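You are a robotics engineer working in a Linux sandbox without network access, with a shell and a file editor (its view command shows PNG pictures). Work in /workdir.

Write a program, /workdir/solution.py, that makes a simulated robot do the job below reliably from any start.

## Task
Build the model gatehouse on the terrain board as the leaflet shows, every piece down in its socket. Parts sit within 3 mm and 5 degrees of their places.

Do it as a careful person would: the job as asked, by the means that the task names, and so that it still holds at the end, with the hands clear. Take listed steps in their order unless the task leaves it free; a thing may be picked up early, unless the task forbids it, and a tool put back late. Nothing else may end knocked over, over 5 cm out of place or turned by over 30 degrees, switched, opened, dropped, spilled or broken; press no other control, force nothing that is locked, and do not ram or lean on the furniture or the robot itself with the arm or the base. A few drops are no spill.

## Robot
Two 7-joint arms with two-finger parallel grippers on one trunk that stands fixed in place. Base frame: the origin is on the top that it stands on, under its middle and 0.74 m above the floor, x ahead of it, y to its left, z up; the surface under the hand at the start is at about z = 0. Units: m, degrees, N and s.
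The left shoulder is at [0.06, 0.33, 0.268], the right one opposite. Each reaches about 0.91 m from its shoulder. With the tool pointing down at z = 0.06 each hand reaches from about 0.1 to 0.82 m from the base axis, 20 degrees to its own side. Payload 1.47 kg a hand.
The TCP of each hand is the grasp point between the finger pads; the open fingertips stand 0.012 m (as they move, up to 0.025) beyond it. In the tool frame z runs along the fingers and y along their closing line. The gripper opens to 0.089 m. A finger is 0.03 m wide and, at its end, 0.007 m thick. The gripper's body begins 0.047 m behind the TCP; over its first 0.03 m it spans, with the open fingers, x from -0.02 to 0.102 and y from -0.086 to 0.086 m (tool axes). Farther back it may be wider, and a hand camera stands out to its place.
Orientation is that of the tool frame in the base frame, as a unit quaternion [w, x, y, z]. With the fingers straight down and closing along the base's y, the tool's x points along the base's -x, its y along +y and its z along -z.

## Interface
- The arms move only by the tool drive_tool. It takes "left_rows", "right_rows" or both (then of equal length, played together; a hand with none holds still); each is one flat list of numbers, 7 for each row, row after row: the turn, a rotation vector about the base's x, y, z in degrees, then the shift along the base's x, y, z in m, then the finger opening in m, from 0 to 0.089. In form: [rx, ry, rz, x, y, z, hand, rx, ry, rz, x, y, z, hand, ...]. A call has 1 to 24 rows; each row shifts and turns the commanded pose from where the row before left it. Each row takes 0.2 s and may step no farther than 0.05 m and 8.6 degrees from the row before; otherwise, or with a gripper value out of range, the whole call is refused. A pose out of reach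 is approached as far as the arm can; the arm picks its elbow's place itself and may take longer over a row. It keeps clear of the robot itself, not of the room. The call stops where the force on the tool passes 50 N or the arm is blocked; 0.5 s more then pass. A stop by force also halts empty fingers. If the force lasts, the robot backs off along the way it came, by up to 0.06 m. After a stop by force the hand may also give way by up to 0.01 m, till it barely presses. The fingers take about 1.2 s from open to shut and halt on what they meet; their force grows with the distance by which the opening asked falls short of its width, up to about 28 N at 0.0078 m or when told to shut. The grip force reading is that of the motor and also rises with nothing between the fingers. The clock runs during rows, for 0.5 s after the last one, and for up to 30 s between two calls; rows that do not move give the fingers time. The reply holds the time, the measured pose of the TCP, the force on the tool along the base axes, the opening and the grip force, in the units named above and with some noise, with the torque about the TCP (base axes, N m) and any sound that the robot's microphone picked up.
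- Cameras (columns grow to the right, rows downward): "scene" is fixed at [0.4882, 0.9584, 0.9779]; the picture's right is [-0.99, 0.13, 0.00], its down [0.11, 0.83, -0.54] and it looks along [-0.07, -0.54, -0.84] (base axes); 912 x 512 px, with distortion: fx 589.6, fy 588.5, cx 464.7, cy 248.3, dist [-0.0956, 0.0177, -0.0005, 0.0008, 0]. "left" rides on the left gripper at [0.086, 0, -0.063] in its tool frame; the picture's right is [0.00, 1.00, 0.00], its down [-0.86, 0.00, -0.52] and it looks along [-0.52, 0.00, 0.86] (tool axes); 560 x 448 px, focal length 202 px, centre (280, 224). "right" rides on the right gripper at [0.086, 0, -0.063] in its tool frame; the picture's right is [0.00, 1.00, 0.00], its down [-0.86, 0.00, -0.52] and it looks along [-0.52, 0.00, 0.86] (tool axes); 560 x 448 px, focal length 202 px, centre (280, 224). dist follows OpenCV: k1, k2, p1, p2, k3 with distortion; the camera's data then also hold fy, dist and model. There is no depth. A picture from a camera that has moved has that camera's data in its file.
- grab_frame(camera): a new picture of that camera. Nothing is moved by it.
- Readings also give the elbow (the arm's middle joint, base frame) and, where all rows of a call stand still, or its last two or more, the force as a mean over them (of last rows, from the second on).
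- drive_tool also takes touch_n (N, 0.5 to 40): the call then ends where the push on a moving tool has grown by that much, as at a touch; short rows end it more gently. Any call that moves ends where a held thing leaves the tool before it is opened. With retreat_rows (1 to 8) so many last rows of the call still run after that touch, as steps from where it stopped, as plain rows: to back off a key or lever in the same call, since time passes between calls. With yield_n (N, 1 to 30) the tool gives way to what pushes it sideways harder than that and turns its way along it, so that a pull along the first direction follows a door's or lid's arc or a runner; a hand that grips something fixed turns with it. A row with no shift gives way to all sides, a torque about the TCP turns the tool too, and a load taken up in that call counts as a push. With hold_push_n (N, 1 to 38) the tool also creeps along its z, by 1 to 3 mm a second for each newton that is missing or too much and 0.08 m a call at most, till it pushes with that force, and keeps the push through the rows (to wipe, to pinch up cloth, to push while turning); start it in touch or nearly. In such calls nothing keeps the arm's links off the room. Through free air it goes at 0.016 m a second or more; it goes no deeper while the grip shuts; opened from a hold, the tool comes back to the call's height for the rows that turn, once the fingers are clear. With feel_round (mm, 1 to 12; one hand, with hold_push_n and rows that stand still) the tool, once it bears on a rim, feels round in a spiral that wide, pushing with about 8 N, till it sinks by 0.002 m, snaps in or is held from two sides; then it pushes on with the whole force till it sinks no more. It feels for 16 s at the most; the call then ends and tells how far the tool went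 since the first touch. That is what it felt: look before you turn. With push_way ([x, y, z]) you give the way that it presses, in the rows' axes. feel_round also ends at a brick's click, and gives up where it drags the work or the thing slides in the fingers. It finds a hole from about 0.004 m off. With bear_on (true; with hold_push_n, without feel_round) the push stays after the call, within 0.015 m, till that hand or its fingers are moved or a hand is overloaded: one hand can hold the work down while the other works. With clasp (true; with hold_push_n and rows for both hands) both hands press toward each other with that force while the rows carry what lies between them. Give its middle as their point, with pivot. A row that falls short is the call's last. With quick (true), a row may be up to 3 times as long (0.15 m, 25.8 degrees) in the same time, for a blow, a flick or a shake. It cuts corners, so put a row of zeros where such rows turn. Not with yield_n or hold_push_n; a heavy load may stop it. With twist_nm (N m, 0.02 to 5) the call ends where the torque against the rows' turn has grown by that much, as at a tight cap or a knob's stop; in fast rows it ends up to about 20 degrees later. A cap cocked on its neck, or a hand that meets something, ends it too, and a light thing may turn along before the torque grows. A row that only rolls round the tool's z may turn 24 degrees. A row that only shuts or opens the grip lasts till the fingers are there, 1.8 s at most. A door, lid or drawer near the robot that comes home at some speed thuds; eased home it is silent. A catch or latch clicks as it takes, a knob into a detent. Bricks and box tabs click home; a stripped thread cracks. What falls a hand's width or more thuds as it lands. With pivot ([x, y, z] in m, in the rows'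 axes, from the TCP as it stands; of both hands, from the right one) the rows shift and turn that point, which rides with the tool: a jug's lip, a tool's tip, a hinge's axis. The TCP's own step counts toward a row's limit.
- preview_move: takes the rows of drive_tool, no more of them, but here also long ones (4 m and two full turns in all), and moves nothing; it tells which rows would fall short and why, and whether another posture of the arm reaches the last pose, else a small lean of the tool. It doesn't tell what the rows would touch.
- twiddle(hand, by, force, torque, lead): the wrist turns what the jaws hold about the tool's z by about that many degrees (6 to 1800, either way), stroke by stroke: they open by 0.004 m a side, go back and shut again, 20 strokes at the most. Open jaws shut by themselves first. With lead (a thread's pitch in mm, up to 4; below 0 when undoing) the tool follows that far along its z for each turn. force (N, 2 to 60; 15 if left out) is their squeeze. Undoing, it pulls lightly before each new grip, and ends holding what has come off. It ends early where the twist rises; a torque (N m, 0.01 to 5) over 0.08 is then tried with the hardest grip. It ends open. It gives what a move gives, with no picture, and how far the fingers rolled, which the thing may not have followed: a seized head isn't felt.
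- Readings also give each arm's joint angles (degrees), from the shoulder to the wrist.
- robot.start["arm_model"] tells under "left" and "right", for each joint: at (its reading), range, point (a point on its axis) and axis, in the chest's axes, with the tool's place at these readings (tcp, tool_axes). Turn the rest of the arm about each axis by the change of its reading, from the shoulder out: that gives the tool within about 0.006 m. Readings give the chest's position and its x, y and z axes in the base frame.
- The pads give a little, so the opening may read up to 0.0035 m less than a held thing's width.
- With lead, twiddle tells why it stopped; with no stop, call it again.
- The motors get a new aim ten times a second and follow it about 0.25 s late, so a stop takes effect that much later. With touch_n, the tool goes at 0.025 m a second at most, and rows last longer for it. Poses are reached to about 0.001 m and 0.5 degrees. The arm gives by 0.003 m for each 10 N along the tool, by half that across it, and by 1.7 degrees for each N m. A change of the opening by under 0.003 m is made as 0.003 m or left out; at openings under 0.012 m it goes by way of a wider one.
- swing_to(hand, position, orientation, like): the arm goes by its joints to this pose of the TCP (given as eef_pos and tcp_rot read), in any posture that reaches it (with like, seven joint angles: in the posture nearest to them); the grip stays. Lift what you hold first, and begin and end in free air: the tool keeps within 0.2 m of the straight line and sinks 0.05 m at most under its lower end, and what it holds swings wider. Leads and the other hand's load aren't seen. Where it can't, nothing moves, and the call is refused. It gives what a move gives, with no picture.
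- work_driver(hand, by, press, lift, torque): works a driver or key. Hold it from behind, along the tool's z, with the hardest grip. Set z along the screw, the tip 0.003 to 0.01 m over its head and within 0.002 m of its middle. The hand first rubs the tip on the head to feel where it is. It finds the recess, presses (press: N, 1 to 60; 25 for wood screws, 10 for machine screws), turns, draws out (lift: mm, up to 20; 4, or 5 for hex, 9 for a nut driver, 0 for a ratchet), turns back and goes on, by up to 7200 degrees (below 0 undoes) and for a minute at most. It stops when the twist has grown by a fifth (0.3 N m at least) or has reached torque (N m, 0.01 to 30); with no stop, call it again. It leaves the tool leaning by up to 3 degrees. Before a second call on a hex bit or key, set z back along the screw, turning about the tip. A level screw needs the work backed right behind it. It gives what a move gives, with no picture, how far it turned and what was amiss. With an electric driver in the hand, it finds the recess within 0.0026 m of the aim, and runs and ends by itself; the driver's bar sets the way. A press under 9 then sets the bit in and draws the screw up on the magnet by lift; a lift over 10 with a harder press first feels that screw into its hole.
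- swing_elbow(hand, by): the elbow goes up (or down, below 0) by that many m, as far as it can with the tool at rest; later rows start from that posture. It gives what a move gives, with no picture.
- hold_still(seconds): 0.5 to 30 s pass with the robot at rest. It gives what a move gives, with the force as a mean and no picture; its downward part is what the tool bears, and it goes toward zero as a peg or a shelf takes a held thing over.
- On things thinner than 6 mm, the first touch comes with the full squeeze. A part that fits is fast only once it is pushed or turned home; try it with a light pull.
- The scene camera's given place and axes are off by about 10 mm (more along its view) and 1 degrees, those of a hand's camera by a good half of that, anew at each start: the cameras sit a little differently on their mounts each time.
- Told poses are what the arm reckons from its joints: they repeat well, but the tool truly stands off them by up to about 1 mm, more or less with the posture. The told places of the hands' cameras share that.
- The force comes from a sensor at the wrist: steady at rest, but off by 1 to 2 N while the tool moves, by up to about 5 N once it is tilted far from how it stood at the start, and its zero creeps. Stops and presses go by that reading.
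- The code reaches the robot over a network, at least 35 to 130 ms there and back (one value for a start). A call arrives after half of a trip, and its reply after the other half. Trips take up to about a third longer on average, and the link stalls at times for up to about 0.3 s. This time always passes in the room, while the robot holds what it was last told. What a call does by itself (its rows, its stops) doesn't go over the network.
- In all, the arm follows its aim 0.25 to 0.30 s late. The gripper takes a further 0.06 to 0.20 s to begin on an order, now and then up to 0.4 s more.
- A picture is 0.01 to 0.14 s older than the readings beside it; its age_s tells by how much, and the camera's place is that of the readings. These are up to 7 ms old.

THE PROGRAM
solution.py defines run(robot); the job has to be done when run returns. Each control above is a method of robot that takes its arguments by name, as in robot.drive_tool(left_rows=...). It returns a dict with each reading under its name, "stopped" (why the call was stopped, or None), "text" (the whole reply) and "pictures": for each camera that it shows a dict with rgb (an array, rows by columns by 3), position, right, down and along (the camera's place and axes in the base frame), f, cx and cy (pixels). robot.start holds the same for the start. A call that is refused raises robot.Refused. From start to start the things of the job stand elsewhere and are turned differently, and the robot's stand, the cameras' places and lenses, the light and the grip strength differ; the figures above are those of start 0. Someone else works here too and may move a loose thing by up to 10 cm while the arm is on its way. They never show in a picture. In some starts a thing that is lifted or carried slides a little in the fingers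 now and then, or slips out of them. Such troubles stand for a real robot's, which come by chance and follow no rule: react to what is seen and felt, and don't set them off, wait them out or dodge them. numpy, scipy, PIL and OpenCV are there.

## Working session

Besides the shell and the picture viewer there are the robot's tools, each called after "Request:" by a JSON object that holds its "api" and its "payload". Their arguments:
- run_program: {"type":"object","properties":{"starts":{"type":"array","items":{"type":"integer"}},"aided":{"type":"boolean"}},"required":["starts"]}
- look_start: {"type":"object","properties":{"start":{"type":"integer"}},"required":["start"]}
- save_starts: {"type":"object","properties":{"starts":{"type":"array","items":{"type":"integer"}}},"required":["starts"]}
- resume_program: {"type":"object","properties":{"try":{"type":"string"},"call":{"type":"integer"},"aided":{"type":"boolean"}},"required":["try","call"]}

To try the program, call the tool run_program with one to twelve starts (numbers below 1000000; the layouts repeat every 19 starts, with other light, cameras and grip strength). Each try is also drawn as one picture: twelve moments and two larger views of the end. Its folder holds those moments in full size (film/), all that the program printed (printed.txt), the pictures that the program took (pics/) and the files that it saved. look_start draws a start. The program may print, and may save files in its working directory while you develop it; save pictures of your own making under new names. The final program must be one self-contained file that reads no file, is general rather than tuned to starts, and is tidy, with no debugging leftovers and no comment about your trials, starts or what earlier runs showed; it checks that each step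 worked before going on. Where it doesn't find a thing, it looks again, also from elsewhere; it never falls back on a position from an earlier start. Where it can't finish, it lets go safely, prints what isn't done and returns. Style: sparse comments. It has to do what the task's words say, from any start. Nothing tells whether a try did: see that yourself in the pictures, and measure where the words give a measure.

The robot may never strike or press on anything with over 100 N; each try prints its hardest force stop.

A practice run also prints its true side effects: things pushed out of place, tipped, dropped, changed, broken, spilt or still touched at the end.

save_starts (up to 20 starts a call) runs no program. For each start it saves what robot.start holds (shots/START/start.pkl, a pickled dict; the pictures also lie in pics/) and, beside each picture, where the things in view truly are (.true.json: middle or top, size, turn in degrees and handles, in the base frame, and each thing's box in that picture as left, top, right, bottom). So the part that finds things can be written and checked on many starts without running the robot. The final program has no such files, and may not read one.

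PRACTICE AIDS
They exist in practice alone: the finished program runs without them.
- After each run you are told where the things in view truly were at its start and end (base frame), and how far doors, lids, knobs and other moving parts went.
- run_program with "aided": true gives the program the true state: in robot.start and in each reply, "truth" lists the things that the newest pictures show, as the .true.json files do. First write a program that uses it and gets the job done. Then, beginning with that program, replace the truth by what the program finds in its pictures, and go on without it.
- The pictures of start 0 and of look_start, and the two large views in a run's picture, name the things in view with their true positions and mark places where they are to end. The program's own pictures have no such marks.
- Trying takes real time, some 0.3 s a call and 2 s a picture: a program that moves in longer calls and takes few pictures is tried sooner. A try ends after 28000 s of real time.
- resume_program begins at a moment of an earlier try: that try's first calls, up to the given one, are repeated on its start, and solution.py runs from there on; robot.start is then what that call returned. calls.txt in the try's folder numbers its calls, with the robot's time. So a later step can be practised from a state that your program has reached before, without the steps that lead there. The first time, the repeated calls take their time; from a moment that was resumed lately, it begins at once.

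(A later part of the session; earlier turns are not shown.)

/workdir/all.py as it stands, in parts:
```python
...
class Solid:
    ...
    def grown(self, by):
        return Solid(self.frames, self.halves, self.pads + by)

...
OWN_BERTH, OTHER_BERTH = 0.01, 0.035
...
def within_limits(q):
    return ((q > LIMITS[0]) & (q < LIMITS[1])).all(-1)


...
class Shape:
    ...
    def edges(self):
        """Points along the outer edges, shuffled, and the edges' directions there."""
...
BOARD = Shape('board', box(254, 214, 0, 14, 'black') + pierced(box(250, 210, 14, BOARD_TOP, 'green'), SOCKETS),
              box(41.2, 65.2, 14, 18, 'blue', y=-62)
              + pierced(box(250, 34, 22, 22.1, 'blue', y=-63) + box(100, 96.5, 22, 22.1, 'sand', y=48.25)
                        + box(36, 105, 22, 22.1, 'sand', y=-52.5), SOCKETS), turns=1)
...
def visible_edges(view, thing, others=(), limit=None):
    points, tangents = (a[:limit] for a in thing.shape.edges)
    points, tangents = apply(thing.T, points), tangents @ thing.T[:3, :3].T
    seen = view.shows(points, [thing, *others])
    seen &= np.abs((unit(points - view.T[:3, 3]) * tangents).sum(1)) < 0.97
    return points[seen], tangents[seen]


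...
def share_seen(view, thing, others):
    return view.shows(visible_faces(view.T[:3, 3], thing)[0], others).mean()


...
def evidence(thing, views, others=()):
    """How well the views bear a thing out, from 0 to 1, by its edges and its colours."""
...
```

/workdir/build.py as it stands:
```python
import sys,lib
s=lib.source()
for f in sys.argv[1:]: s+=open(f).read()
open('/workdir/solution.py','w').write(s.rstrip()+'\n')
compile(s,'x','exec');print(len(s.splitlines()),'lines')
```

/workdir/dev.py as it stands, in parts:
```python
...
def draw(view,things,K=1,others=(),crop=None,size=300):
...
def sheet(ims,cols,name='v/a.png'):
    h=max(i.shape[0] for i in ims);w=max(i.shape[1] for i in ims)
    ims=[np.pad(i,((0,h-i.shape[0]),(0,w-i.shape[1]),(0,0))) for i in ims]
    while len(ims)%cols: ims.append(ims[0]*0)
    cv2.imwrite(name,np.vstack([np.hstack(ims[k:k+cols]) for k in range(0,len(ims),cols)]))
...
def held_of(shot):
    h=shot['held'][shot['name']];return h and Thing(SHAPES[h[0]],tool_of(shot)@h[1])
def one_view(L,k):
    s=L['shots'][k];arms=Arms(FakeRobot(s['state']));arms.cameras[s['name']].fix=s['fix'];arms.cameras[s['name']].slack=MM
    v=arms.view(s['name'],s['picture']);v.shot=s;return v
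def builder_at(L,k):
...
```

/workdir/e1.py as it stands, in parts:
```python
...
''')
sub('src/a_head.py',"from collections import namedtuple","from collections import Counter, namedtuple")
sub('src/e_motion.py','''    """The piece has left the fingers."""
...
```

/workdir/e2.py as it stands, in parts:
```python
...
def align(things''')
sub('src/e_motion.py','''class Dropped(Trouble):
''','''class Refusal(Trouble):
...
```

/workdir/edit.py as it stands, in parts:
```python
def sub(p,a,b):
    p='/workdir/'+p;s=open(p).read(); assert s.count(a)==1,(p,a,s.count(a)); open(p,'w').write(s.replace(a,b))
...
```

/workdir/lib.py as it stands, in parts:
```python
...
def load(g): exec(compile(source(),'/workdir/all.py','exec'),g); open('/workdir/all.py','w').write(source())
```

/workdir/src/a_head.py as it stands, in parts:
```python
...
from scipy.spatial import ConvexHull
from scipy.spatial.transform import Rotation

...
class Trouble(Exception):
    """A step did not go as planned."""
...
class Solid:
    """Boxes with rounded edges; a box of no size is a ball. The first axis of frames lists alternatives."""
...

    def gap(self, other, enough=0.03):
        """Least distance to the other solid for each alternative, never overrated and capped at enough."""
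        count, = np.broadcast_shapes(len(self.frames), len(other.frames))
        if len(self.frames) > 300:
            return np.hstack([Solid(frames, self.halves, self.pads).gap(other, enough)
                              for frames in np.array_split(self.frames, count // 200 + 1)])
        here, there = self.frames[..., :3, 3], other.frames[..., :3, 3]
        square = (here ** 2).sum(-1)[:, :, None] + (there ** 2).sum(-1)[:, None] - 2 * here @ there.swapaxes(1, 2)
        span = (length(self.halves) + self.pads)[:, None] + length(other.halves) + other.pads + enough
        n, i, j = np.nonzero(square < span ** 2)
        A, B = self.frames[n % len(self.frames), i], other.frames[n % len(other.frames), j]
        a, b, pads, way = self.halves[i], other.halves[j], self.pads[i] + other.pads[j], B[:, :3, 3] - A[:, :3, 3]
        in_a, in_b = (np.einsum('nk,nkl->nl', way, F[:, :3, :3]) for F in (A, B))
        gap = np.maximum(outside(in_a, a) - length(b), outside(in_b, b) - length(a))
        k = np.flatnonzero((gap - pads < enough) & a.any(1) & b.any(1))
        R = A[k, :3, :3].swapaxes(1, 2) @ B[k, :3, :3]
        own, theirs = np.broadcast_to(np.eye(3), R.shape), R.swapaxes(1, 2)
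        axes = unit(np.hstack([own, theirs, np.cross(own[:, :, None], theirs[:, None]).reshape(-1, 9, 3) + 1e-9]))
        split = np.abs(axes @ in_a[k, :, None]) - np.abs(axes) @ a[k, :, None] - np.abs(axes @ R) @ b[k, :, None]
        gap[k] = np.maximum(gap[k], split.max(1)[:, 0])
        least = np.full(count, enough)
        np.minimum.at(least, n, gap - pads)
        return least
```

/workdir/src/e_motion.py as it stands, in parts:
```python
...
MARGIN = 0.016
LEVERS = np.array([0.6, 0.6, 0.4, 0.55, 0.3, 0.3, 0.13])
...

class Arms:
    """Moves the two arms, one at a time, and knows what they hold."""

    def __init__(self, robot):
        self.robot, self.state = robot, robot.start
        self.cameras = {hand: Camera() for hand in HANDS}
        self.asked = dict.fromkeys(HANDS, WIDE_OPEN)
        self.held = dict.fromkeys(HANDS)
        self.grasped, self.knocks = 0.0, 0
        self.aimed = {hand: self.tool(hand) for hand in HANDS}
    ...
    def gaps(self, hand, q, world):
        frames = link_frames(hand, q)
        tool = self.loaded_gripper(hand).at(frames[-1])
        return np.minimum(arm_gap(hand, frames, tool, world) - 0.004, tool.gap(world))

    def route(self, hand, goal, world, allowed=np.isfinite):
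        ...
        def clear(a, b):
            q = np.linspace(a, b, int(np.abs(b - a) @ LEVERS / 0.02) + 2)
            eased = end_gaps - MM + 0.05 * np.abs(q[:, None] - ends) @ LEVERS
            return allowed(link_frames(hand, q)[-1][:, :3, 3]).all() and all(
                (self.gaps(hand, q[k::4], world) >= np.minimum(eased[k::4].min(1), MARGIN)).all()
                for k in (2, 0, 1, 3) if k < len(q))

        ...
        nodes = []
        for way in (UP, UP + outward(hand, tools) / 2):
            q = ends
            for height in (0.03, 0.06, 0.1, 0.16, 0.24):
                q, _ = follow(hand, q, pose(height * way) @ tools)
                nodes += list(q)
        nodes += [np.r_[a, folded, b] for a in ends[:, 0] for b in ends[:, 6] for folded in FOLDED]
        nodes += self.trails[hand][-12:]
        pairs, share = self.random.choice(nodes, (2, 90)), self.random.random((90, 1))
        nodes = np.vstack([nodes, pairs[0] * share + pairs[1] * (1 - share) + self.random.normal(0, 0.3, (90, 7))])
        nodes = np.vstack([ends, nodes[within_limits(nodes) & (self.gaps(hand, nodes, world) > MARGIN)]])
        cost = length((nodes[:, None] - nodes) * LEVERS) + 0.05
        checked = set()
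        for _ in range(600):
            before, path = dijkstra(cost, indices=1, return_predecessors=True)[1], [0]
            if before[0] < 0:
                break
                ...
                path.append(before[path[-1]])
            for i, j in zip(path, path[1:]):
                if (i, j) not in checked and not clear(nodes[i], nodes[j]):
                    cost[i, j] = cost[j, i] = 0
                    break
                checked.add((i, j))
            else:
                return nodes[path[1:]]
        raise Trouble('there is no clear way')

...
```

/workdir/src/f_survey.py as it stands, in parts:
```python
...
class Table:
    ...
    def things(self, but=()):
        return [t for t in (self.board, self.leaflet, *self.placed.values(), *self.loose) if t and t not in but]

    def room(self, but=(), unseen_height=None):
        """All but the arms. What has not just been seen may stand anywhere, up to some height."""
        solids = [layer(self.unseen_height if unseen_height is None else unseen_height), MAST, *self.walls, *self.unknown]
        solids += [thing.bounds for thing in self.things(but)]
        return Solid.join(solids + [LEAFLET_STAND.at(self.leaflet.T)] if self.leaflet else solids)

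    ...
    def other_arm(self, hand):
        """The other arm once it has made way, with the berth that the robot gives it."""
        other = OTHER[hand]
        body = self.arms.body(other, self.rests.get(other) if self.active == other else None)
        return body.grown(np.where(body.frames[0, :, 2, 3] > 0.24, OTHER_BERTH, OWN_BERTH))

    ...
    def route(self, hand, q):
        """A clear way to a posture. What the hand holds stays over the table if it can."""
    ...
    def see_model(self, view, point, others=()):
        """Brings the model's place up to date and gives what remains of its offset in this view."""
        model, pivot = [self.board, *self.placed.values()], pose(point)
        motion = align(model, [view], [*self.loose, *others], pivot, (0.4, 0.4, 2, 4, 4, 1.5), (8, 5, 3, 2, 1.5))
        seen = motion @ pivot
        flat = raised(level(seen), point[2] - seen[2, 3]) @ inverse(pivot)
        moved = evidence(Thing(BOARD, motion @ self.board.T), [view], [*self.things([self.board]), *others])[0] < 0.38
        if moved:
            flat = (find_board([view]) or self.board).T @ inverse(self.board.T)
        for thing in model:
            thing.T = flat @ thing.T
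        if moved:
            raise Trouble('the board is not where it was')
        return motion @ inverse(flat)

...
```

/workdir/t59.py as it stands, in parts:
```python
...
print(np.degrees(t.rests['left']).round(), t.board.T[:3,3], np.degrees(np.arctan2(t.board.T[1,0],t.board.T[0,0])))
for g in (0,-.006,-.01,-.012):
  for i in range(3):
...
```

```bash
cd /workdir && export OMP_NUM_THREADS=1 && cp -r src src_bak_0640 && cat edit.py && python3 - <<'E'
p='src/e_motion.py';s=open(p).read()
a=s.index("        pairs, share = self.random.choice(nodes");b=s.index("        raise Trouble('there is no clear way')")
new='''        for count in (90, 500):
            pairs, share = self.random.choice(nodes, (2, count)), self.random.random((count, 1))
            spread = self.random.normal(0, 0.3, (count, 7))
            tried = np.vstack([nodes, pairs[0] * share + pairs[1] * (1 - share) + spread, *(ends[:, None] + spread[90:] * 0.6)])
            tried = np.vstack([ends, tried[within_limits(tried) & (self.gaps(hand, tried, world) > MARGIN)]])
            if (path := shortest_path(tried, clear)) is not None:
                return path
'''
s=s[:a]+new+s[b:]
s=s.replace('''class Arms:
''','''def shortest_path(nodes, clear):
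    """The postures that lead from the first to the second by clear steps, or None."""
    cost, checked = cdist(nodes * LEVERS, nodes * LEVERS) + 0.05, set()
    for _ in range(600):
        before, path = dijkstra(cost, indices=1, return_predecessors=True)[1], [0]
        if before[0] < 0:
            return None
        while path[-1] != 1:
            path.append(before[path[-1]])
        for i, j in zip(path, path[1:]):
            if (i, j) not in checked and not clear(nodes[i], nodes[j]):
                cost[i, j] = cost[j, i] = 0
                break
            checked.add((i, j))
        else:
            return nodes[path[1:]]


class Arms:
''')
open(p,'w').write(s)
p='src/a_head.py';s=open(p).read()
s=s.replace("from scipy.spatial.transform","from scipy.spatial.distance import cdist\nfrom scipy.spatial.transform");open(p,'w').write(s)
E
sed -i 's/for g in (0,-.006,-.01,-.012):/for g in (0,0):/' t59.py; python3 t59.py | tail -6
```

```text
def sub(p,a,b):
    p='/workdir/'+p;s=open(p).read(); assert s.count(a)==1,(p,a,s.count(a)); open(p,'w').write(s.replace(a,b))
def between(p,a,b,new):
    p='/workdir/'+p;s=open(p).read(); i=s.index(a); j=s.index(b,i+1) if b else len(s); open(p,'w').write(s[:i]+new+s[j:])
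  mast tool [30. 30. 30. 30. 30. 30. 30. 30. 30. 30.] links []
  other tool [30. 30. 30. 30. 30. 30. 30. 30. 30. 19.] links [[30.0, 30.0, 30.0, 30.0, 30.0, 30.0, 30.0, 30.0, 30.0, 16.0]]
  room tool [ 20.  30.  30.  30.  -0. -15. -17. -19. -15.  19.] links []
  model tool [ 30.  30.  30.  30.  -0. -15. -17. -19. -15.  19.] links []
  layer tool [20. 30. 30. 30. 30. 30. 30. 30. 30. 27.] links []
[105. -30.   0. 110.   0. 100.   0.] [ 0.2655027   0.15054494 -0.00077321] -90.03557297900021Traceback (most recent call last):
  File "/workdir/t59.py", line 32, in <module>
    try: r=a.route(h,e.laden,t.room()+t.other_arm(h).grown(g));print(g,len(r),round(time.time()-t0,1))
           ~~~~~~~^^^^^^^^^^^^^^^^^^^^^^^^^^^^^^^^^^^^^^^^^^^^
  File "/workdir/all.py", line 891, in route
    tried = np.vstack([ends, tried[within_limits(tried) & (self.gaps(hand, tried, world) > MARGIN)]])
                                                           ~~~~~~~~~^^^^^^^^^^^^^^^^^^^^
  File "/workdir/all.py", line 863, in gaps
    return np.minimum(arm_gap(hand, frames, tool, world) - 0.004, tool.gap(world))
                      ~~~~~~~^^^^^^^^^^^^^^^^^^^^^^^^^^^
  File "/workdir/all.py", line 298, in arm_gap
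    return np.minimum(Solid.join(links).gap(world), Solid.join(links[4:] + [tool]).gap(root, 0.03 + OWN_BERTH) - OWN_BERTH)
                                                    ~~~~~~~~~~~~~~~~~~~~~~~~~~~~~~~~~~^^^^^^^^^^^^^^^^^^^^^^^^
  File "/workdir/all.py", line 154, in gap
    return np.hstack([Solid(frames, self.halves, self.pads).gap(other, enough)
                      ~~~~~~~~~~~~~~~~~~~~~~~~~~~~~~~~~~~~~~~~~^^^^^^^^^^^^^^^
  File "/workdir/all.py", line 152, in gap
    count, = np.broadcast_shapes(len(self.frames), len(other.frames))
             ~~~~~~~~~~~~~~~~~~~^^^^^^^^^^^^^^^^^^^^^^^^^^^^^^^^^^^^^
    return _broadcast_shape(*arrays)
    b = np.broadcast(*args[:32])
ValueError: shape mismatch: objects cannot be broadcast to a single shape.  Mismatch is between arg 0 with shape (193,) and arg 1 with shape (1349,).
```

```bash
cd /workdir && export OMP_NUM_THREADS=1 && python3 - <<'E'
from edit import *
sub('src/a_head.py','''        if len(self.frames) > 300:
            return np.hstack([Solid(frames, self.halves, self.pads).gap(other, enough)
                              for frames in np.array_split(self.frames, count // 200 + 1)])
''','''        if count > 300:
            return np.hstack([self.some(k).gap(other.some(k), enough) for k in range(0, count, 200)])
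''')
sub('src/a_head.py','''    def gap(self, other, enough=0.03):''','''    def some(self, first):
        return Solid(self.frames[first:first + 200], self.halves, self.pads) if len(self.frames) > 1 else self

    def gap(self, other, enough=0.03):''')
E
python3 t59.py | tail -6
```

```text
0 there is no clear way 6.3
0 3 2.5
0 there is no clear way 7.4
0 there is no clear way 6.4
0 there is no clear way 6.8
0 there is no clear way 6.0
```

```bash
cd /workdir && export OMP_NUM_THREADS=1 && sed -i 's/for g in (0,0):/for g in (-.01,-.01):/' t59.py; python3 t59.py | tail -6; grep -n "def route" -A9 src/f_survey.py
```

```text
-0.01 3 3.2
-0.01 3 2.9
-0.01 2 4.7
-0.01 2 5.1
-0.01 there is no clear way 5.7
-0.01 3 2.7
259:    def route(self, hand, q):
260-        """A clear way to a posture. What the hand holds stays over the table if it can."""
261-        arms, world = self.arms, self.world(hand)
262-        if arms.held[hand]:
263-            ends = self.inset(link_frames(hand, np.array([arms.joints(hand), q]))[-1][:, :3, 3])
264-            with suppress(Trouble):
265-                return arms.route(hand, q, world, lambda points: self.inset(points) > min(*ends, 0.13) - 0.01)
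266-        return arms.route(hand, q, world)
267-
268-    def make_way(self):
```

```bash
cd /workdir && export OMP_NUM_THREADS=1 && python3 - <<'E'
from edit import *
sub('src/f_survey.py','''        return arms.route(hand, q, world)

''','''        with suppress(Trouble):
            return arms.route(hand, q, world)
        return arms.route(hand, q, self.room() + self.other_arm(hand).grown(-OWN_BERTH))

''')
E
cat > t60.py <<'E'
from dev import *
L=pickle.load(open('runs/036_start57/log.pkl','rb'))
ims=[]
for k in (120,121):
    b=builder_at(L,k);t=b.table;v=one_view(L,k);h=held_of(L['shots'][k])
    o=[*t.things([t.board]),h]
    print(k,'share',share_seen(v,t.board,o),'edges',len(visible_edges(v,t.board,o)[0]),'of',len(BOARD.edges[0]),evidence(t.board,[v],o))
    ims.append(draw(v,[t.board,*t.placed.values(),h],1.5))
sheet(ims,2)
E
python3 t60.py
```

```text
120 share 0.0 edges 2 of 1465 (np.float64(0.014840383740271659), np.float64(0.0))
121 share 0.215 edges 392 of 1465 (np.float64(0.489860464363753), np.float64(0.8348154841197861))
```

View /workdir/v/a.png

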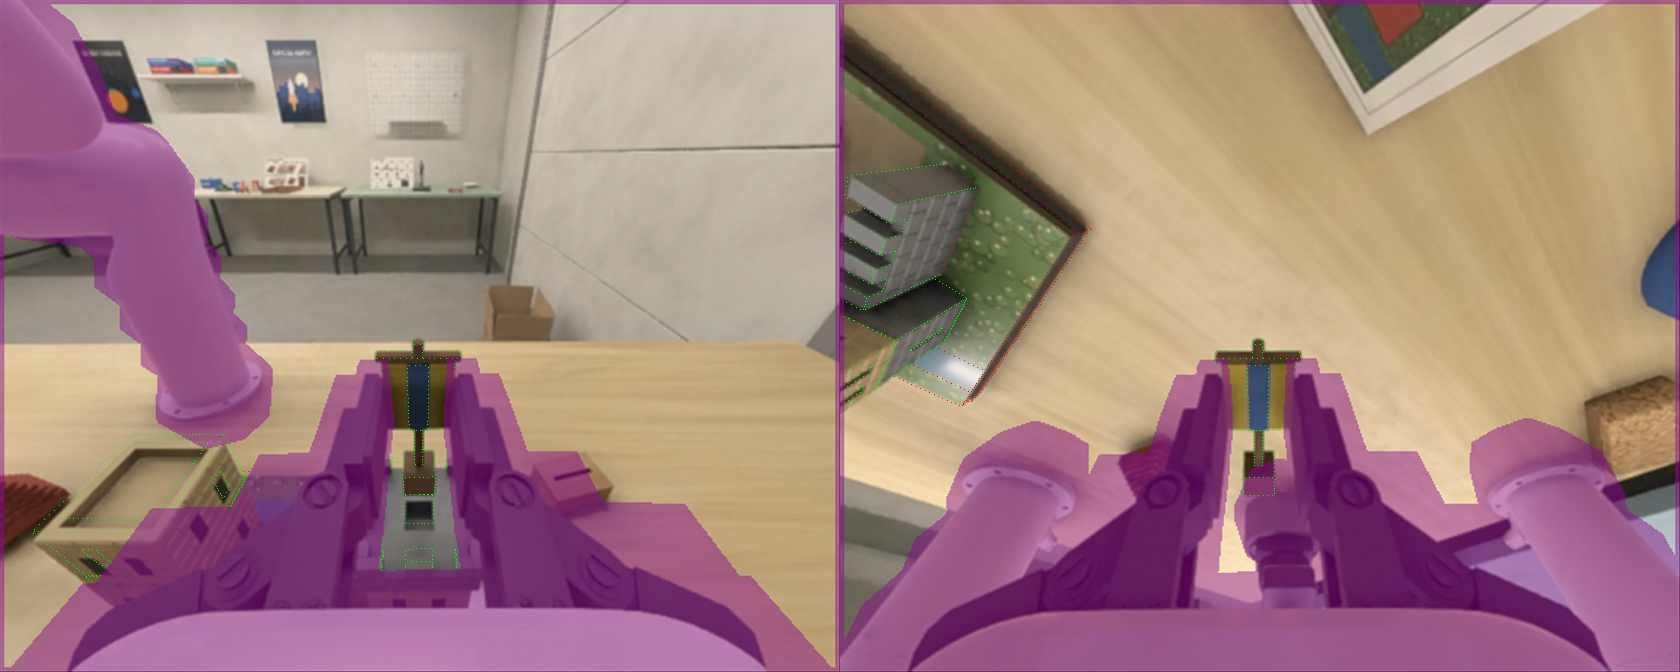

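```bash
cd /workdir && export OMP_NUM_THREADS=1 && python3 - <<'E'
from edit import *
sub('src/f_survey.py',"raise Trouble('the board is not where it was')","raise Trouble('the board does not show where it should')")
E
cat t18.py | head -40; timeout 500 python3 t18.py 3 15 2>&1 | cut -c1-200 | tail -20
```

```text
from dev import *
import sys
def fake_builder(t):
    b=Builder.__new__(Builder);b.table=t;b.arms=t.arms;return b
if __name__=='__main__':
  for i in map(int,sys.argv[1:]):
    t=truth_table(i);b=fake_builder(t);t0=time.time();msg=[]
    for n,(shape,p,depth) in enumerate(STEPS):
        C=[x for x in t.loose if x.shape is shape]
        for hop in range(3):
            if not C: msg.append('?');break
            try: m,final=b.plan(n,C)
            except Trouble: msg.append(f'{shape.name[:4]}:NONE{C[0].middle[:2].round(2)}');t.loose.remove(C[0]);break
            g=grasps(shape).tools[m.take];tilt=np.degrees(np.arccos(-g[2,2]))*np.sign(g[2,0]);t.active=m.hand
            msg.append(f'{shape.name[:4]}:{m.hand[0]}{m.cost:.1f}'+(f'/{tilt:.0f}' if abs(tilt)>1 else '')+('' if final else '>'))
            t.loose.remove(m.source.piece)
            if final: break
            t.loose.append(m.target.piece);C=[m.target.piece]
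        t.placed[n]=Thing(shape,b.seat(n))
    print(i,' '.join(msg),round(time.time()-t0),flush=True)
3 ches:r3.1/15 curt:l1.2 curt:l1.0 gate:l1.0 port:l4.0 grey:l1.8 grey:l1.9 beig:l0.9 beig:l0.9 batt:l1.1 beig:r1.7/-15 bann:l3.4/-15 roof:l1.8/-15 brid:l3.4 73
15 ? curt:r1.2 curt:l1.3 gate:l1.4/-15 port:l4.3 grey:l2.9 grey:r3.5/15 beig:r1.0/-15 beig:r0.9 batt:r1.3/15 beig:l1.2 bann:l4.1/-30 roof:l1.4 brid:r3.8 73
```

```bash
cd /workdir && export OMP_NUM_THREADS=1 && cp -r src src_bak_0700 && python3 build.py && tail -5 solution.py && grep -n -i -E "truth|pickle|open\(|start ?[0-9]|trial|debug" solution.py | head; python3 -m pyflakes solution.py 2>&1 | head; python3 - <<'E'
import ast,re
s=open('/workdir/solution.py').read();t=ast.parse(s)
names=[n.name for n in ast.walk(t) if isinstance(n,(ast.FunctionDef,ast.ClassDef))]
names+=[x.id for n in t.body if isinstance(n,ast.Assign) for tg in n.targets for x in ast.walk(tg) if isinstance(x,ast.Name)]
names+=[a.asname or a.name for n in t.body if isinstance(n,(ast.Import,ast.ImportFrom)) for a in n.names]
print([n for n in set(names) if len(re.findall(r'\b'+re.escape(n)+r'\b',s))<2]);print(max(map(len,s.splitlines())))
E
```

```text
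2057 lines
    builder.finish()
    if builder.due():
        print('Not in place:', ', '.join(STEPS[n].shape.name for n in builder.due()) + '.')
    else:
        print('All pieces are in their sockets.' if builder.checked else 'All pieces are set, but the last check failed.')
python3.13: No module named pyflakes
['__add__']
134
```

Request:
{"api": "run_program", "payload": {"starts": [1001,2002,3003,4004,5005]}}

```text
start 1001: the program ran to its end; ended at 887 s after 502 calls; force stops 0; side effects: none; picture: runs/037_start1001/film.png
truly, at the start (base frame, m): grey tower storey middle [0.217, 0.329, 0.029], turned 95.0 degrees; grey tower storey middle [0.603, -0.338, 0.029], turned -108.0 degrees; beige tower storey middle [0.394, 0.133, 0.024], turned -41.0 degrees; beige tower storey middle [0.291, -0.355, 0.024], turned 101.0 degrees; beige tower storey middle [0.502, -0.087, 0.024], turned 125.0 degrees; battlement middle [0.376, 0.299, 0.015], turned 166.0 degrees; yellow banner middle [0.228, 0.39, 0.039], turned -2.0 degrees; red roof middle [0.408, -0.363, 0.029], turned 11.0 degrees; gate arch middle [0.488, 0.026, 0.035], turned 86.0 degrees; portcullis middle [0.194, 0.146, 0.044], turned -84.0 degrees; curtain wall middle [0.279, 0.241, 0.027], turned -144.0 degrees; curtain wall middle [0.219, -0.392, 0.027], turned -4.0 degrees; wooden bridge middle [0.246, -0.244, 0.009], turned -114.0 degrees; treasure chest middle [0.529, -0.199, 0.014], turned -176.0 degrees; terrain board middle [0.315, -0.05, 0.011], turned -90.0 degrees; gatehouse leaflet middle [0.674, -0.039, 0.133], turned -93.0 degrees
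truly, at the end (base frame, m): grey tower storey middle [0.305, -0.118, 0.044], turned 90.0 degrees; grey tower storey middle [0.305, 0.018, 0.044], turned 0.0 degrees; beige tower storey middle [0.306, 0.017, 0.089], turned -90.0 degrees; beige tower storey middle [0.304, -0.118, 0.129], turned 0.0 degrees; beige tower storey middle [0.305, -0.117, 0.089], turned 90.0 degrees; battlement middle [0.306, 0.018, 0.12], turned -1.0 degrees; yellow banner middle [0.306, 0.018, 0.153], turned -91.0 degrees; red roof middle [0.304, -0.118, 0.174], turned 90.0 degrees; gate arch middle [0.305, -0.049, 0.05], turned -90.0 degrees; portcullis middle [0.306, -0.049, 0.062], turned -90.0 degrees; curtain wall middle [0.373, 0.018, 0.041], turned 90.0 degrees; curtain wall middle [0.372, -0.118, 0.041], turned 91.0 degrees; wooden bridge middle [0.252, -0.05, 0.027], turned 90.0 degrees; treasure chest middle [0.38, -0.05, 0.028], turned 90.0 degrees
All pieces are in their sockets.

start 2002: the program ran to its end; ended at 1212 s after 756 calls; force stops 0; side effects: none; picture: runs/037_start2002/film.png
truly, at the start (base frame, m): grey tower storey middle [0.165, -0.245, 0.029], turned 37.0 degrees; grey tower storey middle [0.537, -0.186, 0.029], turned 147.0 degrees; beige tower storey middle [0.468, -0.093, 0.024], turned -58.0 degrees; beige tower storey middle [0.611, -0.66, 0.024], turned -90.0 degrees; beige tower storey middle [0.58, -0.506, 0.024], turned 22.0 degrees; yellow banner middle [0.223, -0.213, 0.039], turned -112.0 degrees; red roof middle [0.638, -0.267, 0.029], turned 50.0 degrees; portcullis middle [0.143, -0.129, 0.044], turned -44.0 degrees; curtain wall middle [0.275, -0.125, 0.027], turned -132.0 degrees; curtain wall middle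 [0.294, -0.554, 0.027], turned 45.0 degrees; wooden bridge middle [0.806, -0.549, 0.009], turned -9.0 degrees; treasure chest middle [0.585, -0.399, 0.014], turned -120.0 degrees; gatehouse leaflet middle [0.622, -0.008, 0.133], turned -45.0 degrees; terrain board middle [0.4, -0.307, 0.011], turned -45.0 degrees; slotted block middle [0.144, -0.129, 0.012], turned -44.0 degrees
truly, at the end (base frame, m): grey tower storey middle [0.441, -0.362, 0.044], turned -45.0 degrees; grey tower storey middle [0.344, -0.266, 0.044], turned 135.0 degrees; beige tower storey middle [0.344, -0.265, 0.089], turned -45.0 degrees; beige tower storey middle [0.441, -0.363, 0.129], turned 135.0 degrees; beige tower storey middle [0.441, -0.363, 0.089], turned 45.0 degrees; battlement middle [0.344, -0.266, 0.12], turned -45.0 degrees; yellow banner middle [0.344, -0.266, 0.153], turned 135.0 degrees; red roof middle [0.441, -0.362, 0.174], turned 45.0 degrees; gate arch middle [0.393, -0.314, 0.05], turned 135.0 degrees; portcullis middle [0.394, -0.314, 0.062], turned -45.0 degrees; curtain wall middle [0.392, -0.218, 0.041], turned 135.0 degrees; curtain wall middle [0.489, -0.315, 0.041], turned -45.0 degrees; wooden bridge middle [0.356, -0.351, 0.027], turned 135.0 degrees; treasure chest middle [0.446, -0.262, 0.028], turned 135.0 degrees; gatehouse leaflet middle [0.622, -0.008, 0.133], turned -45.0 degrees
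Trouble: the grey storey slipped out of the fingers.
Trouble: the banner slipped out of the fingers.
Trouble: the banner slipped out of the fingers.
Trouble: the banner does not go into its socket.
All pieces are in their sockets.

start 3003: the program ran to its end; ended at 933 s after 528 calls; force stops 0; side effects: none; picture: runs/037_start3003/film.png
truly, at the start (base frame, m): grey tower storey middle [0.563, 0.14, 0.029], turned -30.0 degrees; grey tower storey middle [0.146, -0.097, 0.029], turned 174.0 degrees; beige tower storey middle [0.532, 0.238, 0.024], turned -29.0 degrees; beige tower storey middle [0.265, -0.205, 0.024], turned -56.0 degrees; battlement middle [0.662, 0.256, 0.015], turned 106.0 degrees; yellow banner middle [0.232, 0.383, 0.039], turned 15.0 degrees; red roof middle [0.254, -0.061, 0.029], turned 149.0 degrees; gate arch middle [0.634, 0.485, 0.035], turned -34.0 degrees; portcullis middle [0.512, 0.397, 0.044], turned -113.0 degrees; curtain wall middle [0.471, 0.478, 0.027], turned -122.0 degrees; curtain wall middle [0.375, -0.009, 0.027], turned -27.0 degrees; wooden bridge middle [0.119, 0.025, 0.009], turned -37.0 degrees; treasure chest middle [0.098, 0.08, 0.014], turned 54.0 degrees; gatehouse leaflet middle [0.607, -0.072, 0.133], turned -145.0 degrees; terrain board middle [0.329, 0.166, 0.011], turned -135.0 degrees; slotted block middle [0.513, 0.396, 0.012], turned -113.0 degrees
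truly, at the end (base frame, m): grey tower storey middle [0.37, 0.222, 0.044], turned 45.0 degrees; grey tower storey middle [0.274, 0.125, 0.044], turned -135.0 degrees; beige tower storey middle [0.37, 0.221, 0.089], turned -135.0 degrees; beige tower storey middle [0.274, 0.126, 0.089], turned 45.0 degrees; beige tower storey middle [0.274, 0.126, 0.129], turned -44.0 degrees; battlement middle [0.371, 0.221, 0.12], turned 135.0 degrees; yellow banner middle [0.371, 0.221, 0.153], turned 45.0 degrees; red roof middle [0.275, 0.126, 0.174], turned 46.0 degrees; gate arch middle [0.322, 0.173, 0.05], turned -135.0 degrees; portcullis middle [0.323, 0.173, 0.062], turned -135.0 degrees; curtain wall middle [0.322, 0.077, 0.041], turned -135.0 degrees; curtain wall middle [0.418, 0.174, 0.041], turned 45.0 degrees; wooden bridge middle [0.285, 0.211, 0.027], turned 45.0 degrees; treasure chest middle [0.375, 0.12, 0.028], turned 45.0 degrees; gatehouse leaflet middle [0.607, -0.072, 0.133], turned -145.0 degrees; masking tape middle [0.304, -0.445, 0.013], turned -120.0 degrees
Trouble: the beige storey is not where it was.
All pieces are in their sockets.

start 4004: the program ran to its end; ended at 848 s after 511 calls; force stops 0; side effects: none; picture: runs/037_start4004/film.png
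truly, at the start (base frame, m): grey tower storey middle [0.144, 0.685, 0.029], turned -118.0 degrees; grey tower storey middle [0.192, -0.063, 0.029], turned -155.0 degrees; beige tower storey middle [0.464, 0.513, 0.024], turned -134.0 degrees; beige tower storey middle [0.443, -0.061, 0.024], turned -12.0 degrees; beige tower storey middle [0.505, 0.031, 0.024], turned -173.0 degrees; battlement middle [0.501, 0.127, 0.015], turned -156.0 degrees; yellow banner middle [0.332, 0.626, 0.039], turned 97.0 degrees; red roof middle [0.179, -0.186, 0.029], turned 94.0 degrees; gate arch middle [0.219, 0.427, 0.035], turned -148.0 degrees; portcullis middle [0.351, 0.508, 0.044], turned -71.0 degrees; curtain wall middle [0.191, 0.588, 0.027], turned -114.0 degrees; curtain wall middle [0.363, -0.078, 0.027], turned -44.0 degrees; wooden bridge middle [0.497, 0.315, 0.009], turned -44.0 degrees; treasure chest middle [0.368, -0.004, 0.014], turned 56.0 degrees; slotted block middle [0.352, 0.509, 0.012], turned -71.0 degrees; terrain board middle [0.315, 0.25, 0.011], turned -90.0 degrees
truly, at the end (base frame, m): grey tower storey middle [0.305, 0.182, 0.044], turned -180.0 degrees; grey tower storey middle [0.304, 0.318, 0.044], turned -90.0 degrees; beige tower storey middle [0.304, 0.318, 0.089], turned 180.0 degrees; beige tower storey middle [0.306, 0.181, 0.129], turned 180.0 degrees; beige tower storey middle [0.306, 0.181, 0.089], turned -180.0 degrees; battlement middle [0.304, 0.318, 0.12], turned -90.0 degrees; yellow banner middle [0.305, 0.318, 0.153], turned 90.0 degrees; red roof middle [0.306, 0.182, 0.174], turned 89.0 degrees; gate arch middle [0.305, 0.25, 0.05], turned 90.0 degrees; portcullis middle [0.306, 0.25, 0.062], turned -90.0 degrees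; curtain wall middle [0.372, 0.183, 0.041], turned 90.0 degrees; curtain wall middle [0.373, 0.318, 0.041], turned 90.0 degrees; wooden bridge middle [0.252, 0.25, 0.027], turned 90.0 degrees; treasure chest middle [0.38, 0.251, 0.028], turned 90.0 degrees
All pieces are in their sockets.

start 5005: the program ran to its end; ended at 900 s after 538 calls; force stops 0; side effects: none; picture: runs/037_start5005/film.png
truly, at the start (base frame, m): grey tower storey middle [0.339, 0.254, 0.029], turned -39.0 degrees; grey tower storey middle [0.503, -0.036, 0.029], turned 146.0 degrees; beige tower storey middle [0.277, 0.537, 0.024], turned -118.0 degrees; beige tower storey middle [0.385, -0.268, 0.024], turned 1.0 degrees; beige tower storey middle [0.484, 0.074, 0.024], turned 24.0 degrees; battlement middle [0.499, 0.226, 0.015], turned 77.0 degrees; yellow banner middle [0.295, 0.396, 0.039], turned -55.0 degrees; red roof middle [0.357, -0.39, 0.029], turned -167.0 degrees; gate arch middle [0.112, 0.081, 0.035], turned -90.0 degrees; portcullis middle [0.156, 0.243, 0.044], turned -101.0 degrees; curtain wall middle [0.456, 0.401, 0.027], turned -116.0 degrees; curtain wall middle [0.51, -0.305, 0.027], turned 177.0 degrees; wooden bridge middle [0.143, -0.217, 0.009], turned 79.0 degrees; treasure chest middle [0.498, -0.161, 0.014], turned -58.0 degrees; gatehouse leaflet middle [0.669, 0.062, 0.133], turned -90.0 degrees; terrain board middle [0.315, 0.05, 0.011], turned -90.0 degrees
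truly, at the end (base frame, m): grey tower storey middle [0.304, -0.018, 0.044], turned -90.0 degrees; grey tower storey middle [0.305, 0.119, 0.044], turned -90.0 degrees; beige tower storey middle [0.304, -0.017, 0.129], turned -180.0 degrees; beige tower storey middle [0.304, -0.017, 0.089], turned 0.0 degrees; beige tower storey middle [0.304, 0.118, 0.089], turned 0.0 degrees; battlement middle [0.304, 0.118, 0.12], turned 180.0 degrees; yellow banner middle [0.304, 0.117, 0.153], turned -90.0 degrees; red roof middle [0.304, -0.017, 0.174], turned -90.0 degrees; gate arch middle [0.304, 0.051, 0.05], turned -91.0 degrees; portcullis middle [0.304, 0.051, 0.062], turned -91.0 degrees; curtain wall middle [0.372, -0.017, 0.041], turned -90.0 degrees; curtain wall middle [0.372, 0.119, 0.041], turned 90.0 degrees; wooden bridge middle [0.252, 0.051, 0.027], turned -90.0 degrees; treasure chest middle [0.379, 0.051, 0.028], turned 91.0 degrees
All pieces are in their sockets.
```

View /workdir/runs/037_start2002/film.png

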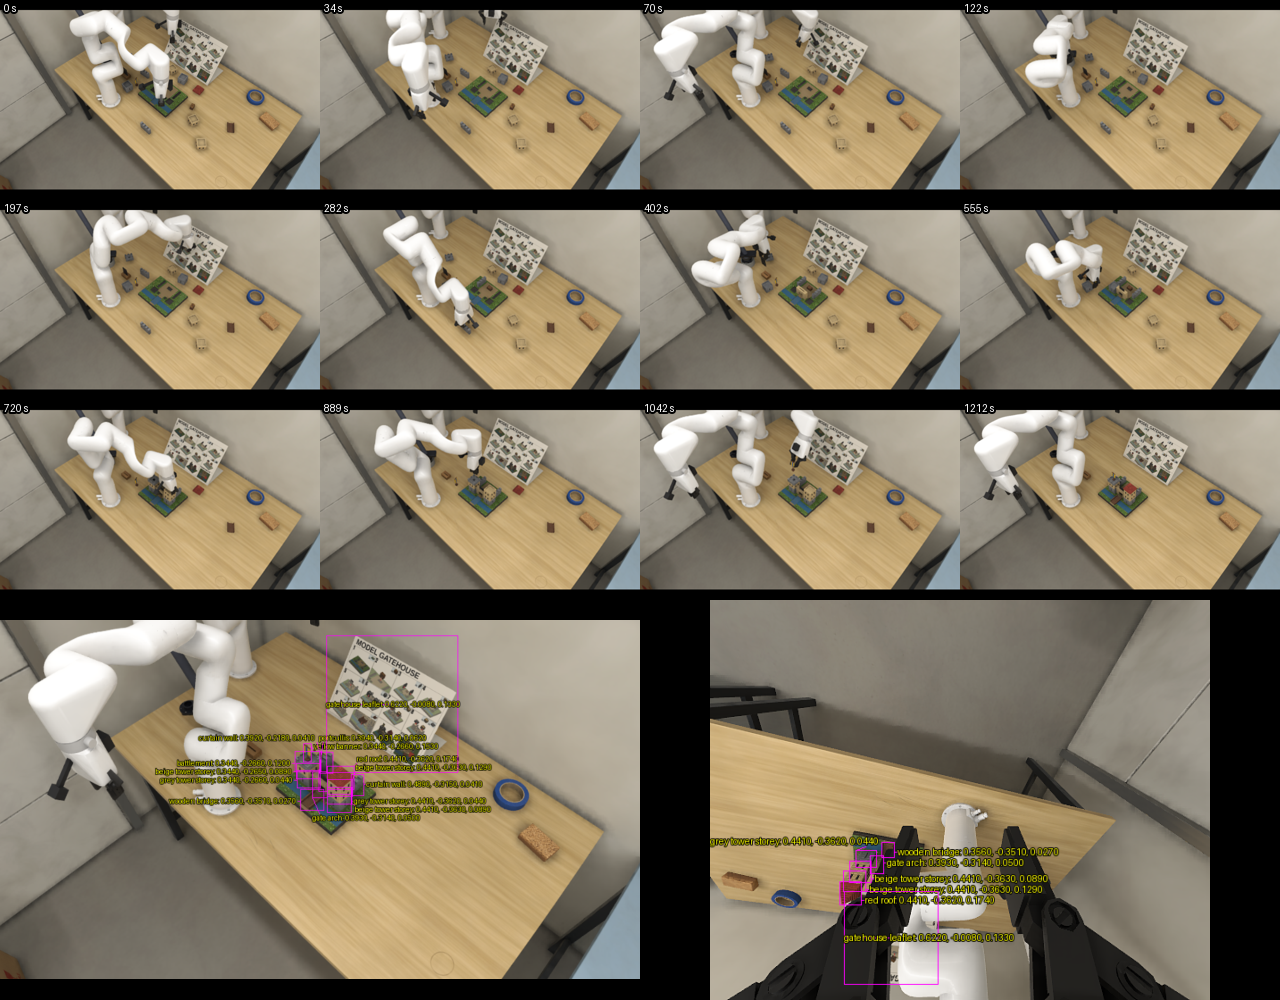

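```bash
cd /workdir && ls runs/037_start2002 runs/037_start2002/film && grep -c . runs/037_start2002/calls.txt && head -5 runs/037_start2002/calls.txt | cut -c1-200
```

```text
runs/037_start2002:
calls.txt
film
film.png
pics
printed.txt
solution.py

runs/037_start2002/film:
00_0s.png
01_34s.png
02_70s.png
03_122s.png
04_197s.png
05_282s.png
06_402s.png
07_555s.png
08_720s.png
09_889s.png
10_1042s.png
11_1212s.png
756
1 1.4 s drive_tool
2 2.6 s swing_to
3 3.7 s hold_still
4 3.7 s grab_frame
5 5.7 s swing_to
```

Request:
{"api": "run_program", "payload": {"starts": [6006,7007,8008,9009,10010]}}

```text
start 6006: the program ran to its end; ended at 960 s after 539 calls; force stops 0; side effects: none; picture: runs/038_start6006/film.png
truly, at the start (base frame, m): grey tower storey middle [0.342, 0.615, 0.029], turned -87.0 degrees; grey tower storey middle [0.344, 0.082, 0.029], turned 30.0 degrees; beige tower storey middle [0.441, 0.781, 0.024], turned -34.0 degrees; beige tower storey middle [0.129, 0.222, 0.024], turned 93.0 degrees; beige tower storey middle [0.445, 0.061, 0.024], turned 95.0 degrees; battlement middle [0.136, 0.495, 0.015], turned -12.0 degrees; yellow banner middle [0.157, 0.592, 0.039], turned -172.0 degrees; red roof middle [0.3, -0.069, 0.029], turned -167.0 degrees; gate arch middle [0.593, 0.683, 0.035], turned -169.0 degrees; portcullis middle [0.269, 0.615, 0.044], turned -92.0 degrees; curtain wall middle [0.087, 0.67, 0.027], turned -25.0 degrees; curtain wall middle [0.168, 0.03, 0.027], turned -171.0 degrees; wooden bridge middle [0.489, 0.378, 0.009], turned 69.0 degrees; treasure chest middle [0.558, -0.057, 0.014], turned 83.0 degrees; slotted block middle [0.27, 0.615, 0.012], turned -92.0 degrees; gatehouse leaflet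 middle [0.672, 0.254, 0.133], turned -96.0 degrees
truly, at the end (base frame, m): grey tower storey middle [0.304, 0.418, 0.044], turned -90.0 degrees; grey tower storey middle [0.305, 0.282, 0.044], turned 90.0 degrees; beige tower storey middle [0.306, 0.281, 0.089], turned -89.0 degrees; beige tower storey middle [0.305, 0.281, 0.129], turned 91.0 degrees; beige tower storey middle [0.304, 0.418, 0.089], turned -179.0 degrees; battlement middle [0.304, 0.417, 0.12], turned 1.0 degrees; yellow banner middle [0.304, 0.417, 0.153], turned 92.0 degrees; red roof middle [0.305, 0.281, 0.174], turned -89.0 degrees; gate arch middle [0.304, 0.35, 0.05], turned -90.0 degrees; portcullis middle [0.304, 0.35, 0.062], turned -90.0 degrees; curtain wall middle [0.371, 0.419, 0.041], turned -90.0 degrees; curtain wall middle [0.373, 0.282, 0.041], turned -90.0 degrees; wooden bridge middle [0.253, 0.35, 0.027], turned -90.0 degrees; treasure chest middle [0.38, 0.351, 0.028], turned 91.0 degrees
All pieces are in their sockets.

start 7007: the program ran to its end; ended at 992 s after 555 calls; force stops 0; side effects: none; picture: runs/038_start7007/film.png
truly, at the start (base frame, m): grey tower storey middle [0.136, 0.531, 0.029], turned 27.0 degrees; grey tower storey middle [0.064, -0.191, 0.029], turned -92.0 degrees; beige tower storey middle [0.395, 0.396, 0.024], turned -46.0 degrees; beige tower storey middle [0.337, -0.085, 0.024], turned 151.0 degrees; beige tower storey middle [0.431, -0.026, 0.024], turned -81.0 degrees; battlement middle [0.437, 0.296, 0.015], turned -49.0 degrees; yellow banner middle [0.176, 0.328, 0.039], turned 173.0 degrees; red roof middle [0.447, 0.152, 0.029], turned 160.0 degrees; gate arch middle [0.259, 0.333, 0.035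], turned -170.0 degrees; portcullis middle [0.273, 0.44, 0.044], turned -115.0 degrees; curtain wall middle [0.316, 0.557, 0.027], turned 105.0 degrees; curtain wall middle [0.497, -0.177, 0.027], turned -100.0 degrees; wooden bridge middle [0.215, -0.134, 0.009], turned 8.0 degrees; gatehouse leaflet middle [0.63, 0.153, 0.133], turned -100.0 degrees; terrain board middle [0.265, 0.15, 0.011], turned -90.0 degrees; masking tape middle [0.68, -0.3, 0.013], turned -75.0 degrees
truly, at the end (base frame, m): grey tower storey middle [0.256, 0.218, 0.044], turned -90.0 degrees; grey tower storey middle [0.254, 0.082, 0.044], turned 90.0 degrees; beige tower storey middle [0.255, 0.083, 0.129], turned -90.0 degrees; beige tower storey middle [0.255, 0.082, 0.089], turned 90.0 degrees; beige tower storey middle [0.256, 0.219, 0.089], turned 90.0 degrees; battlement middle [0.256, 0.219, 0.12], turned 0.0 degrees; yellow banner middle [0.255, 0.22, 0.153], turned 90.0 degrees; red roof middle [0.255, 0.083, 0.174], turned 0.0 degrees; gate arch middle [0.256, 0.15, 0.05], turned 90.0 degrees; portcullis middle [0.256, 0.15, 0.062], turned -90.0 degrees; curtain wall middle [0.323, 0.082, 0.041], turned 90.0 degrees; curtain wall middle [0.323, 0.217, 0.041], turned 90.0 degrees; wooden bridge middle [0.203, 0.15, 0.027], turned -89.0 degrees; treasure chest middle [0.33, 0.149, 0.028], turned 90.0 degrees
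Trouble: there is no clear way.
All pieces are in their sockets.

start 8008: the program ran to its end; ended at 848 s after 531 calls; force stops 0; side effects: none; picture: runs/038_start8008/film.png
truly, at the start (base frame, m): grey tower storey middle [0.246, 0.442, 0.029], turned 162.0 degrees; grey tower storey middle [0.557, 0.019, 0.029], turned -98.0 degrees; beige tower storey middle [0.5, 0.366, 0.024], turned 30.0 degrees; beige tower storey middle [0.414, -0.207, 0.024], turned -164.0 degrees; beige tower storey middle [0.244, 0.012, 0.024], turned -178.0 degrees; battlement middle [0.495, 0.616, 0.015], turned -73.0 degrees; yellow banner middle [0.191, 0.524, 0.039], turned 156.0 degrees; red roof middle [0.4, 0.047, 0.029], turned -108.0 degrees; gate arch middle [0.177, 0.631, 0.035], turned 114.0 degrees; portcullis middle [0.311, 0.562, 0.044], turned -72.0 degrees; curtain wall middle [0.092, 0.433, 0.027], turned 88.0 degrees; curtain wall middle [0.336, -0.138, 0.027], turned 162.0 degrees; wooden bridge middle [0.505, 0.205, 0.009], turned -149.0 degrees; treasure chest middle [0.473, 0.033, 0.014], turned -57.0 degrees; slotted block middle [0.312, 0.562, 0.012], turned -72.0 degrees; gatehouse leaflet middle [0.655, 0.292, 0.133], turned -89.0 degrees
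truly, at the end (base frame, m): grey tower storey middle [0.305, 0.182, 0.044], turned 90.0 degrees; grey tower storey middle [0.306, 0.318, 0.044], turned 0.0 degrees; beige tower storey middle [0.306, 0.318, 0.089], turned 0.0 degrees; beige tower storey middle [0.306, 0.181, 0.129], turned 90.0 degrees; beige tower storey middle [0.306, 0.181, 0.089], turned 180.0 degrees; battlement middle [0.306, 0.318, 0.12], turned -91.0 degrees; yellow banner middle [0.307, 0.318, 0.153], turned 89.0 degrees; red roof middle [0.305, 0.181, 0.174], turned 90.0 degrees; gate arch middle [0.306, 0.25, 0.05], turned 90.0 degrees; portcullis middle [0.306, 0.251, 0.062], turned -90.0 degrees; curtain wall middle [0.373, 0.182, 0.041], turned -90.0 degrees; curtain wall middle [0.373, 0.317, 0.041], turned 90.0 degrees; wooden bridge middle [0.252, 0.251, 0.027], turned 90.0 degrees; treasure chest middle [0.38, 0.25, 0.028], turned 90.0 degrees
All pieces are in their sockets.

start 9009: the program ran to its end; ended at 1573 s after 949 calls; force stops 0; side effects: none; picture: runs/038_start9009/film.png
truly, at the start (base frame, m): grey tower storey middle [0.573, 0.233, 0.029], turned 123.0 degrees; grey tower storey middle [0.269, -0.055, 0.029], turned 152.0 degrees; beige tower storey middle [0.579, 0.55, 0.024], turned 80.0 degrees; beige tower storey middle [0.079, 0.179, 0.024], turned -68.0 degrees; beige tower storey middle [0.158, -0.04, 0.024], turned 146.0 degrees; battlement middle [0.718, 0.258, 0.015], turned 166.0 degrees; yellow banner middle [0.592, 0.401, 0.039], turned -128.0 degrees; red roof middle [0.192, -0.273, 0.029], turned 160.0 degrees; gate arch middle [0.514, 0.302, 0.035], turned 105.0 degrees; portcullis middle [0.486, 0.402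, 0.044], turned -110.0 degrees; curtain wall middle [0.63, 0.497, 0.027], turned -36.0 degrees; curtain wall middle [0.078, -0.095, 0.027], turned -136.0 degrees; wooden bridge middle [0.214, -0.171, 0.009], turned -37.0 degrees; gatehouse leaflet middle [0.611, -0.023, 0.133], turned -137.0 degrees; terrain board middle [0.329, 0.166, 0.011], turned -135.0 degrees; slotted block middle [0.487, 0.402, 0.012], turned -110.0 degrees
truly, at the end (base frame, m): grey tower storey middle [0.273, 0.126, 0.044], turned 45.0 degrees; grey tower storey middle [0.37, 0.222, 0.044], turned -135.0 degrees; beige tower storey middle [0.274, 0.126, 0.089], turned 45.0 degrees; beige tower storey middle [0.274, 0.127, 0.129], turned 135.0 degrees; beige tower storey middle [0.371, 0.222, 0.089], turned 45.0 degrees; battlement middle [0.371, 0.222, 0.12], turned 134.0 degrees; yellow banner middle [0.371, 0.222, 0.153], turned 44.0 degrees; red roof middle [0.274, 0.127, 0.174], turned 134.0 degrees; gate arch middle [0.322, 0.174, 0.05], turned -134.0 degrees; portcullis middle [0.322, 0.174, 0.062], turned -134.0 degrees; curtain wall middle [0.321, 0.078, 0.041], turned -135.0 degrees; curtain wall middle [0.417, 0.173, 0.041], turned -135.0 degrees; wooden bridge middle [0.284, 0.213, 0.029], turned 45.0 degrees; treasure chest middle [0.374, 0.121, 0.028], turned -135.0 degrees; gatehouse leaflet middle [0.611, -0.023, 0.133], turned -137.0 degrees; masking tape middle [0.304, -0.445, 0.013], turned -120.0 degrees
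Trouble: the banner slipped out of the fingers.
Trouble: the banner does not go into its socket.
All pieces are in their sockets.

start 10010: the program ran to its end; ended at 994 s after 587 calls; force stops 0; side effects: none; picture: runs/038_start10010/film.png
truly, at the start (base frame, m): grey tower storey middle [0.444, 0.478, 0.029], turned -2.0 degrees; grey tower storey middle [0.564, 0.101, 0.029], turned 30.0 degrees; beige tower storey middle [0.569, 0.318, 0.024], turned 53.0 degrees; beige tower storey middle [0.487, 0.042, 0.024], turned -79.0 degrees; beige tower storey middle [0.179, 0.0, 0.024], turned 35.0 degrees; battlement middle [0.635, 0.238, 0.015], turned -23.0 degrees; yellow banner middle [0.498, 0.423, 0.039], turned 27.0 degrees; gate arch middle [0.459, 0.336, 0.035], turned 39.0 degrees; portcullis middle [0.367, 0.403, 0.044], turned -162.0 degrees; curtain wall middle [0.518, 0.284, 0.027], turned 52.0 degrees; curtain wall middle [0.362, -0.023, 0.027], turned 105.0 degrees; wooden bridge middle [0.113, -0.074, 0.009], turned -17.0 degrees; treasure chest middle [0.115, 0.084, 0.014], turned 139.0 degrees; slotted block middle [0.367, 0.402, 0.012], turned -162.0 degrees; terrain board middle [0.329, 0.166, 0.011], turned -135.0 degrees; gatehouse leaflet middle [0.627, -0.065, 0.133], turned -137.0 degrees
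truly, at the end (base frame, m): grey tower storey middle [0.369, 0.222, 0.044], turned -45.0 degrees; grey tower storey middle [0.274, 0.126, 0.044], turned -134.0 degrees; beige tower storey middle [0.37, 0.222, 0.089], turned -44.0 degrees; beige tower storey middle [0.275, 0.125, 0.129], turned -134.0 degrees; beige tower storey middle [0.275, 0.126, 0.089], turned -44.0 degrees; battlement middle [0.37, 0.222, 0.12], turned 46.0 degrees; yellow banner middle [0.37, 0.222, 0.153], turned 46.0 degrees; red roof middle [0.275, 0.125, 0.174], turned 136.0 degrees; gate arch middle [0.322, 0.174, 0.05], turned -135.0 degrees; portcullis middle [0.322, 0.173, 0.062], turned -135.0 degrees; curtain wall middle [0.322, 0.078, 0.041], turned 45.0 degrees; curtain wall middle [0.418, 0.175, 0.041], turned -135.0 degrees; wooden bridge middle [0.284, 0.21, 0.027], turned -135.0 degrees; treasure chest middle [0.375, 0.121, 0.028], turned -135.0 degrees; gatehouse leaflet middle [0.627, -0.065, 0.133], turned -137.0 degrees; masking tape middle [0.304, -0.445, 0.013], turned -120.0 degrees
Trouble: the grey storey slipped out of the fingers.
Trouble: the roof slipped out of the fingers.
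All pieces are in their sockets.
```

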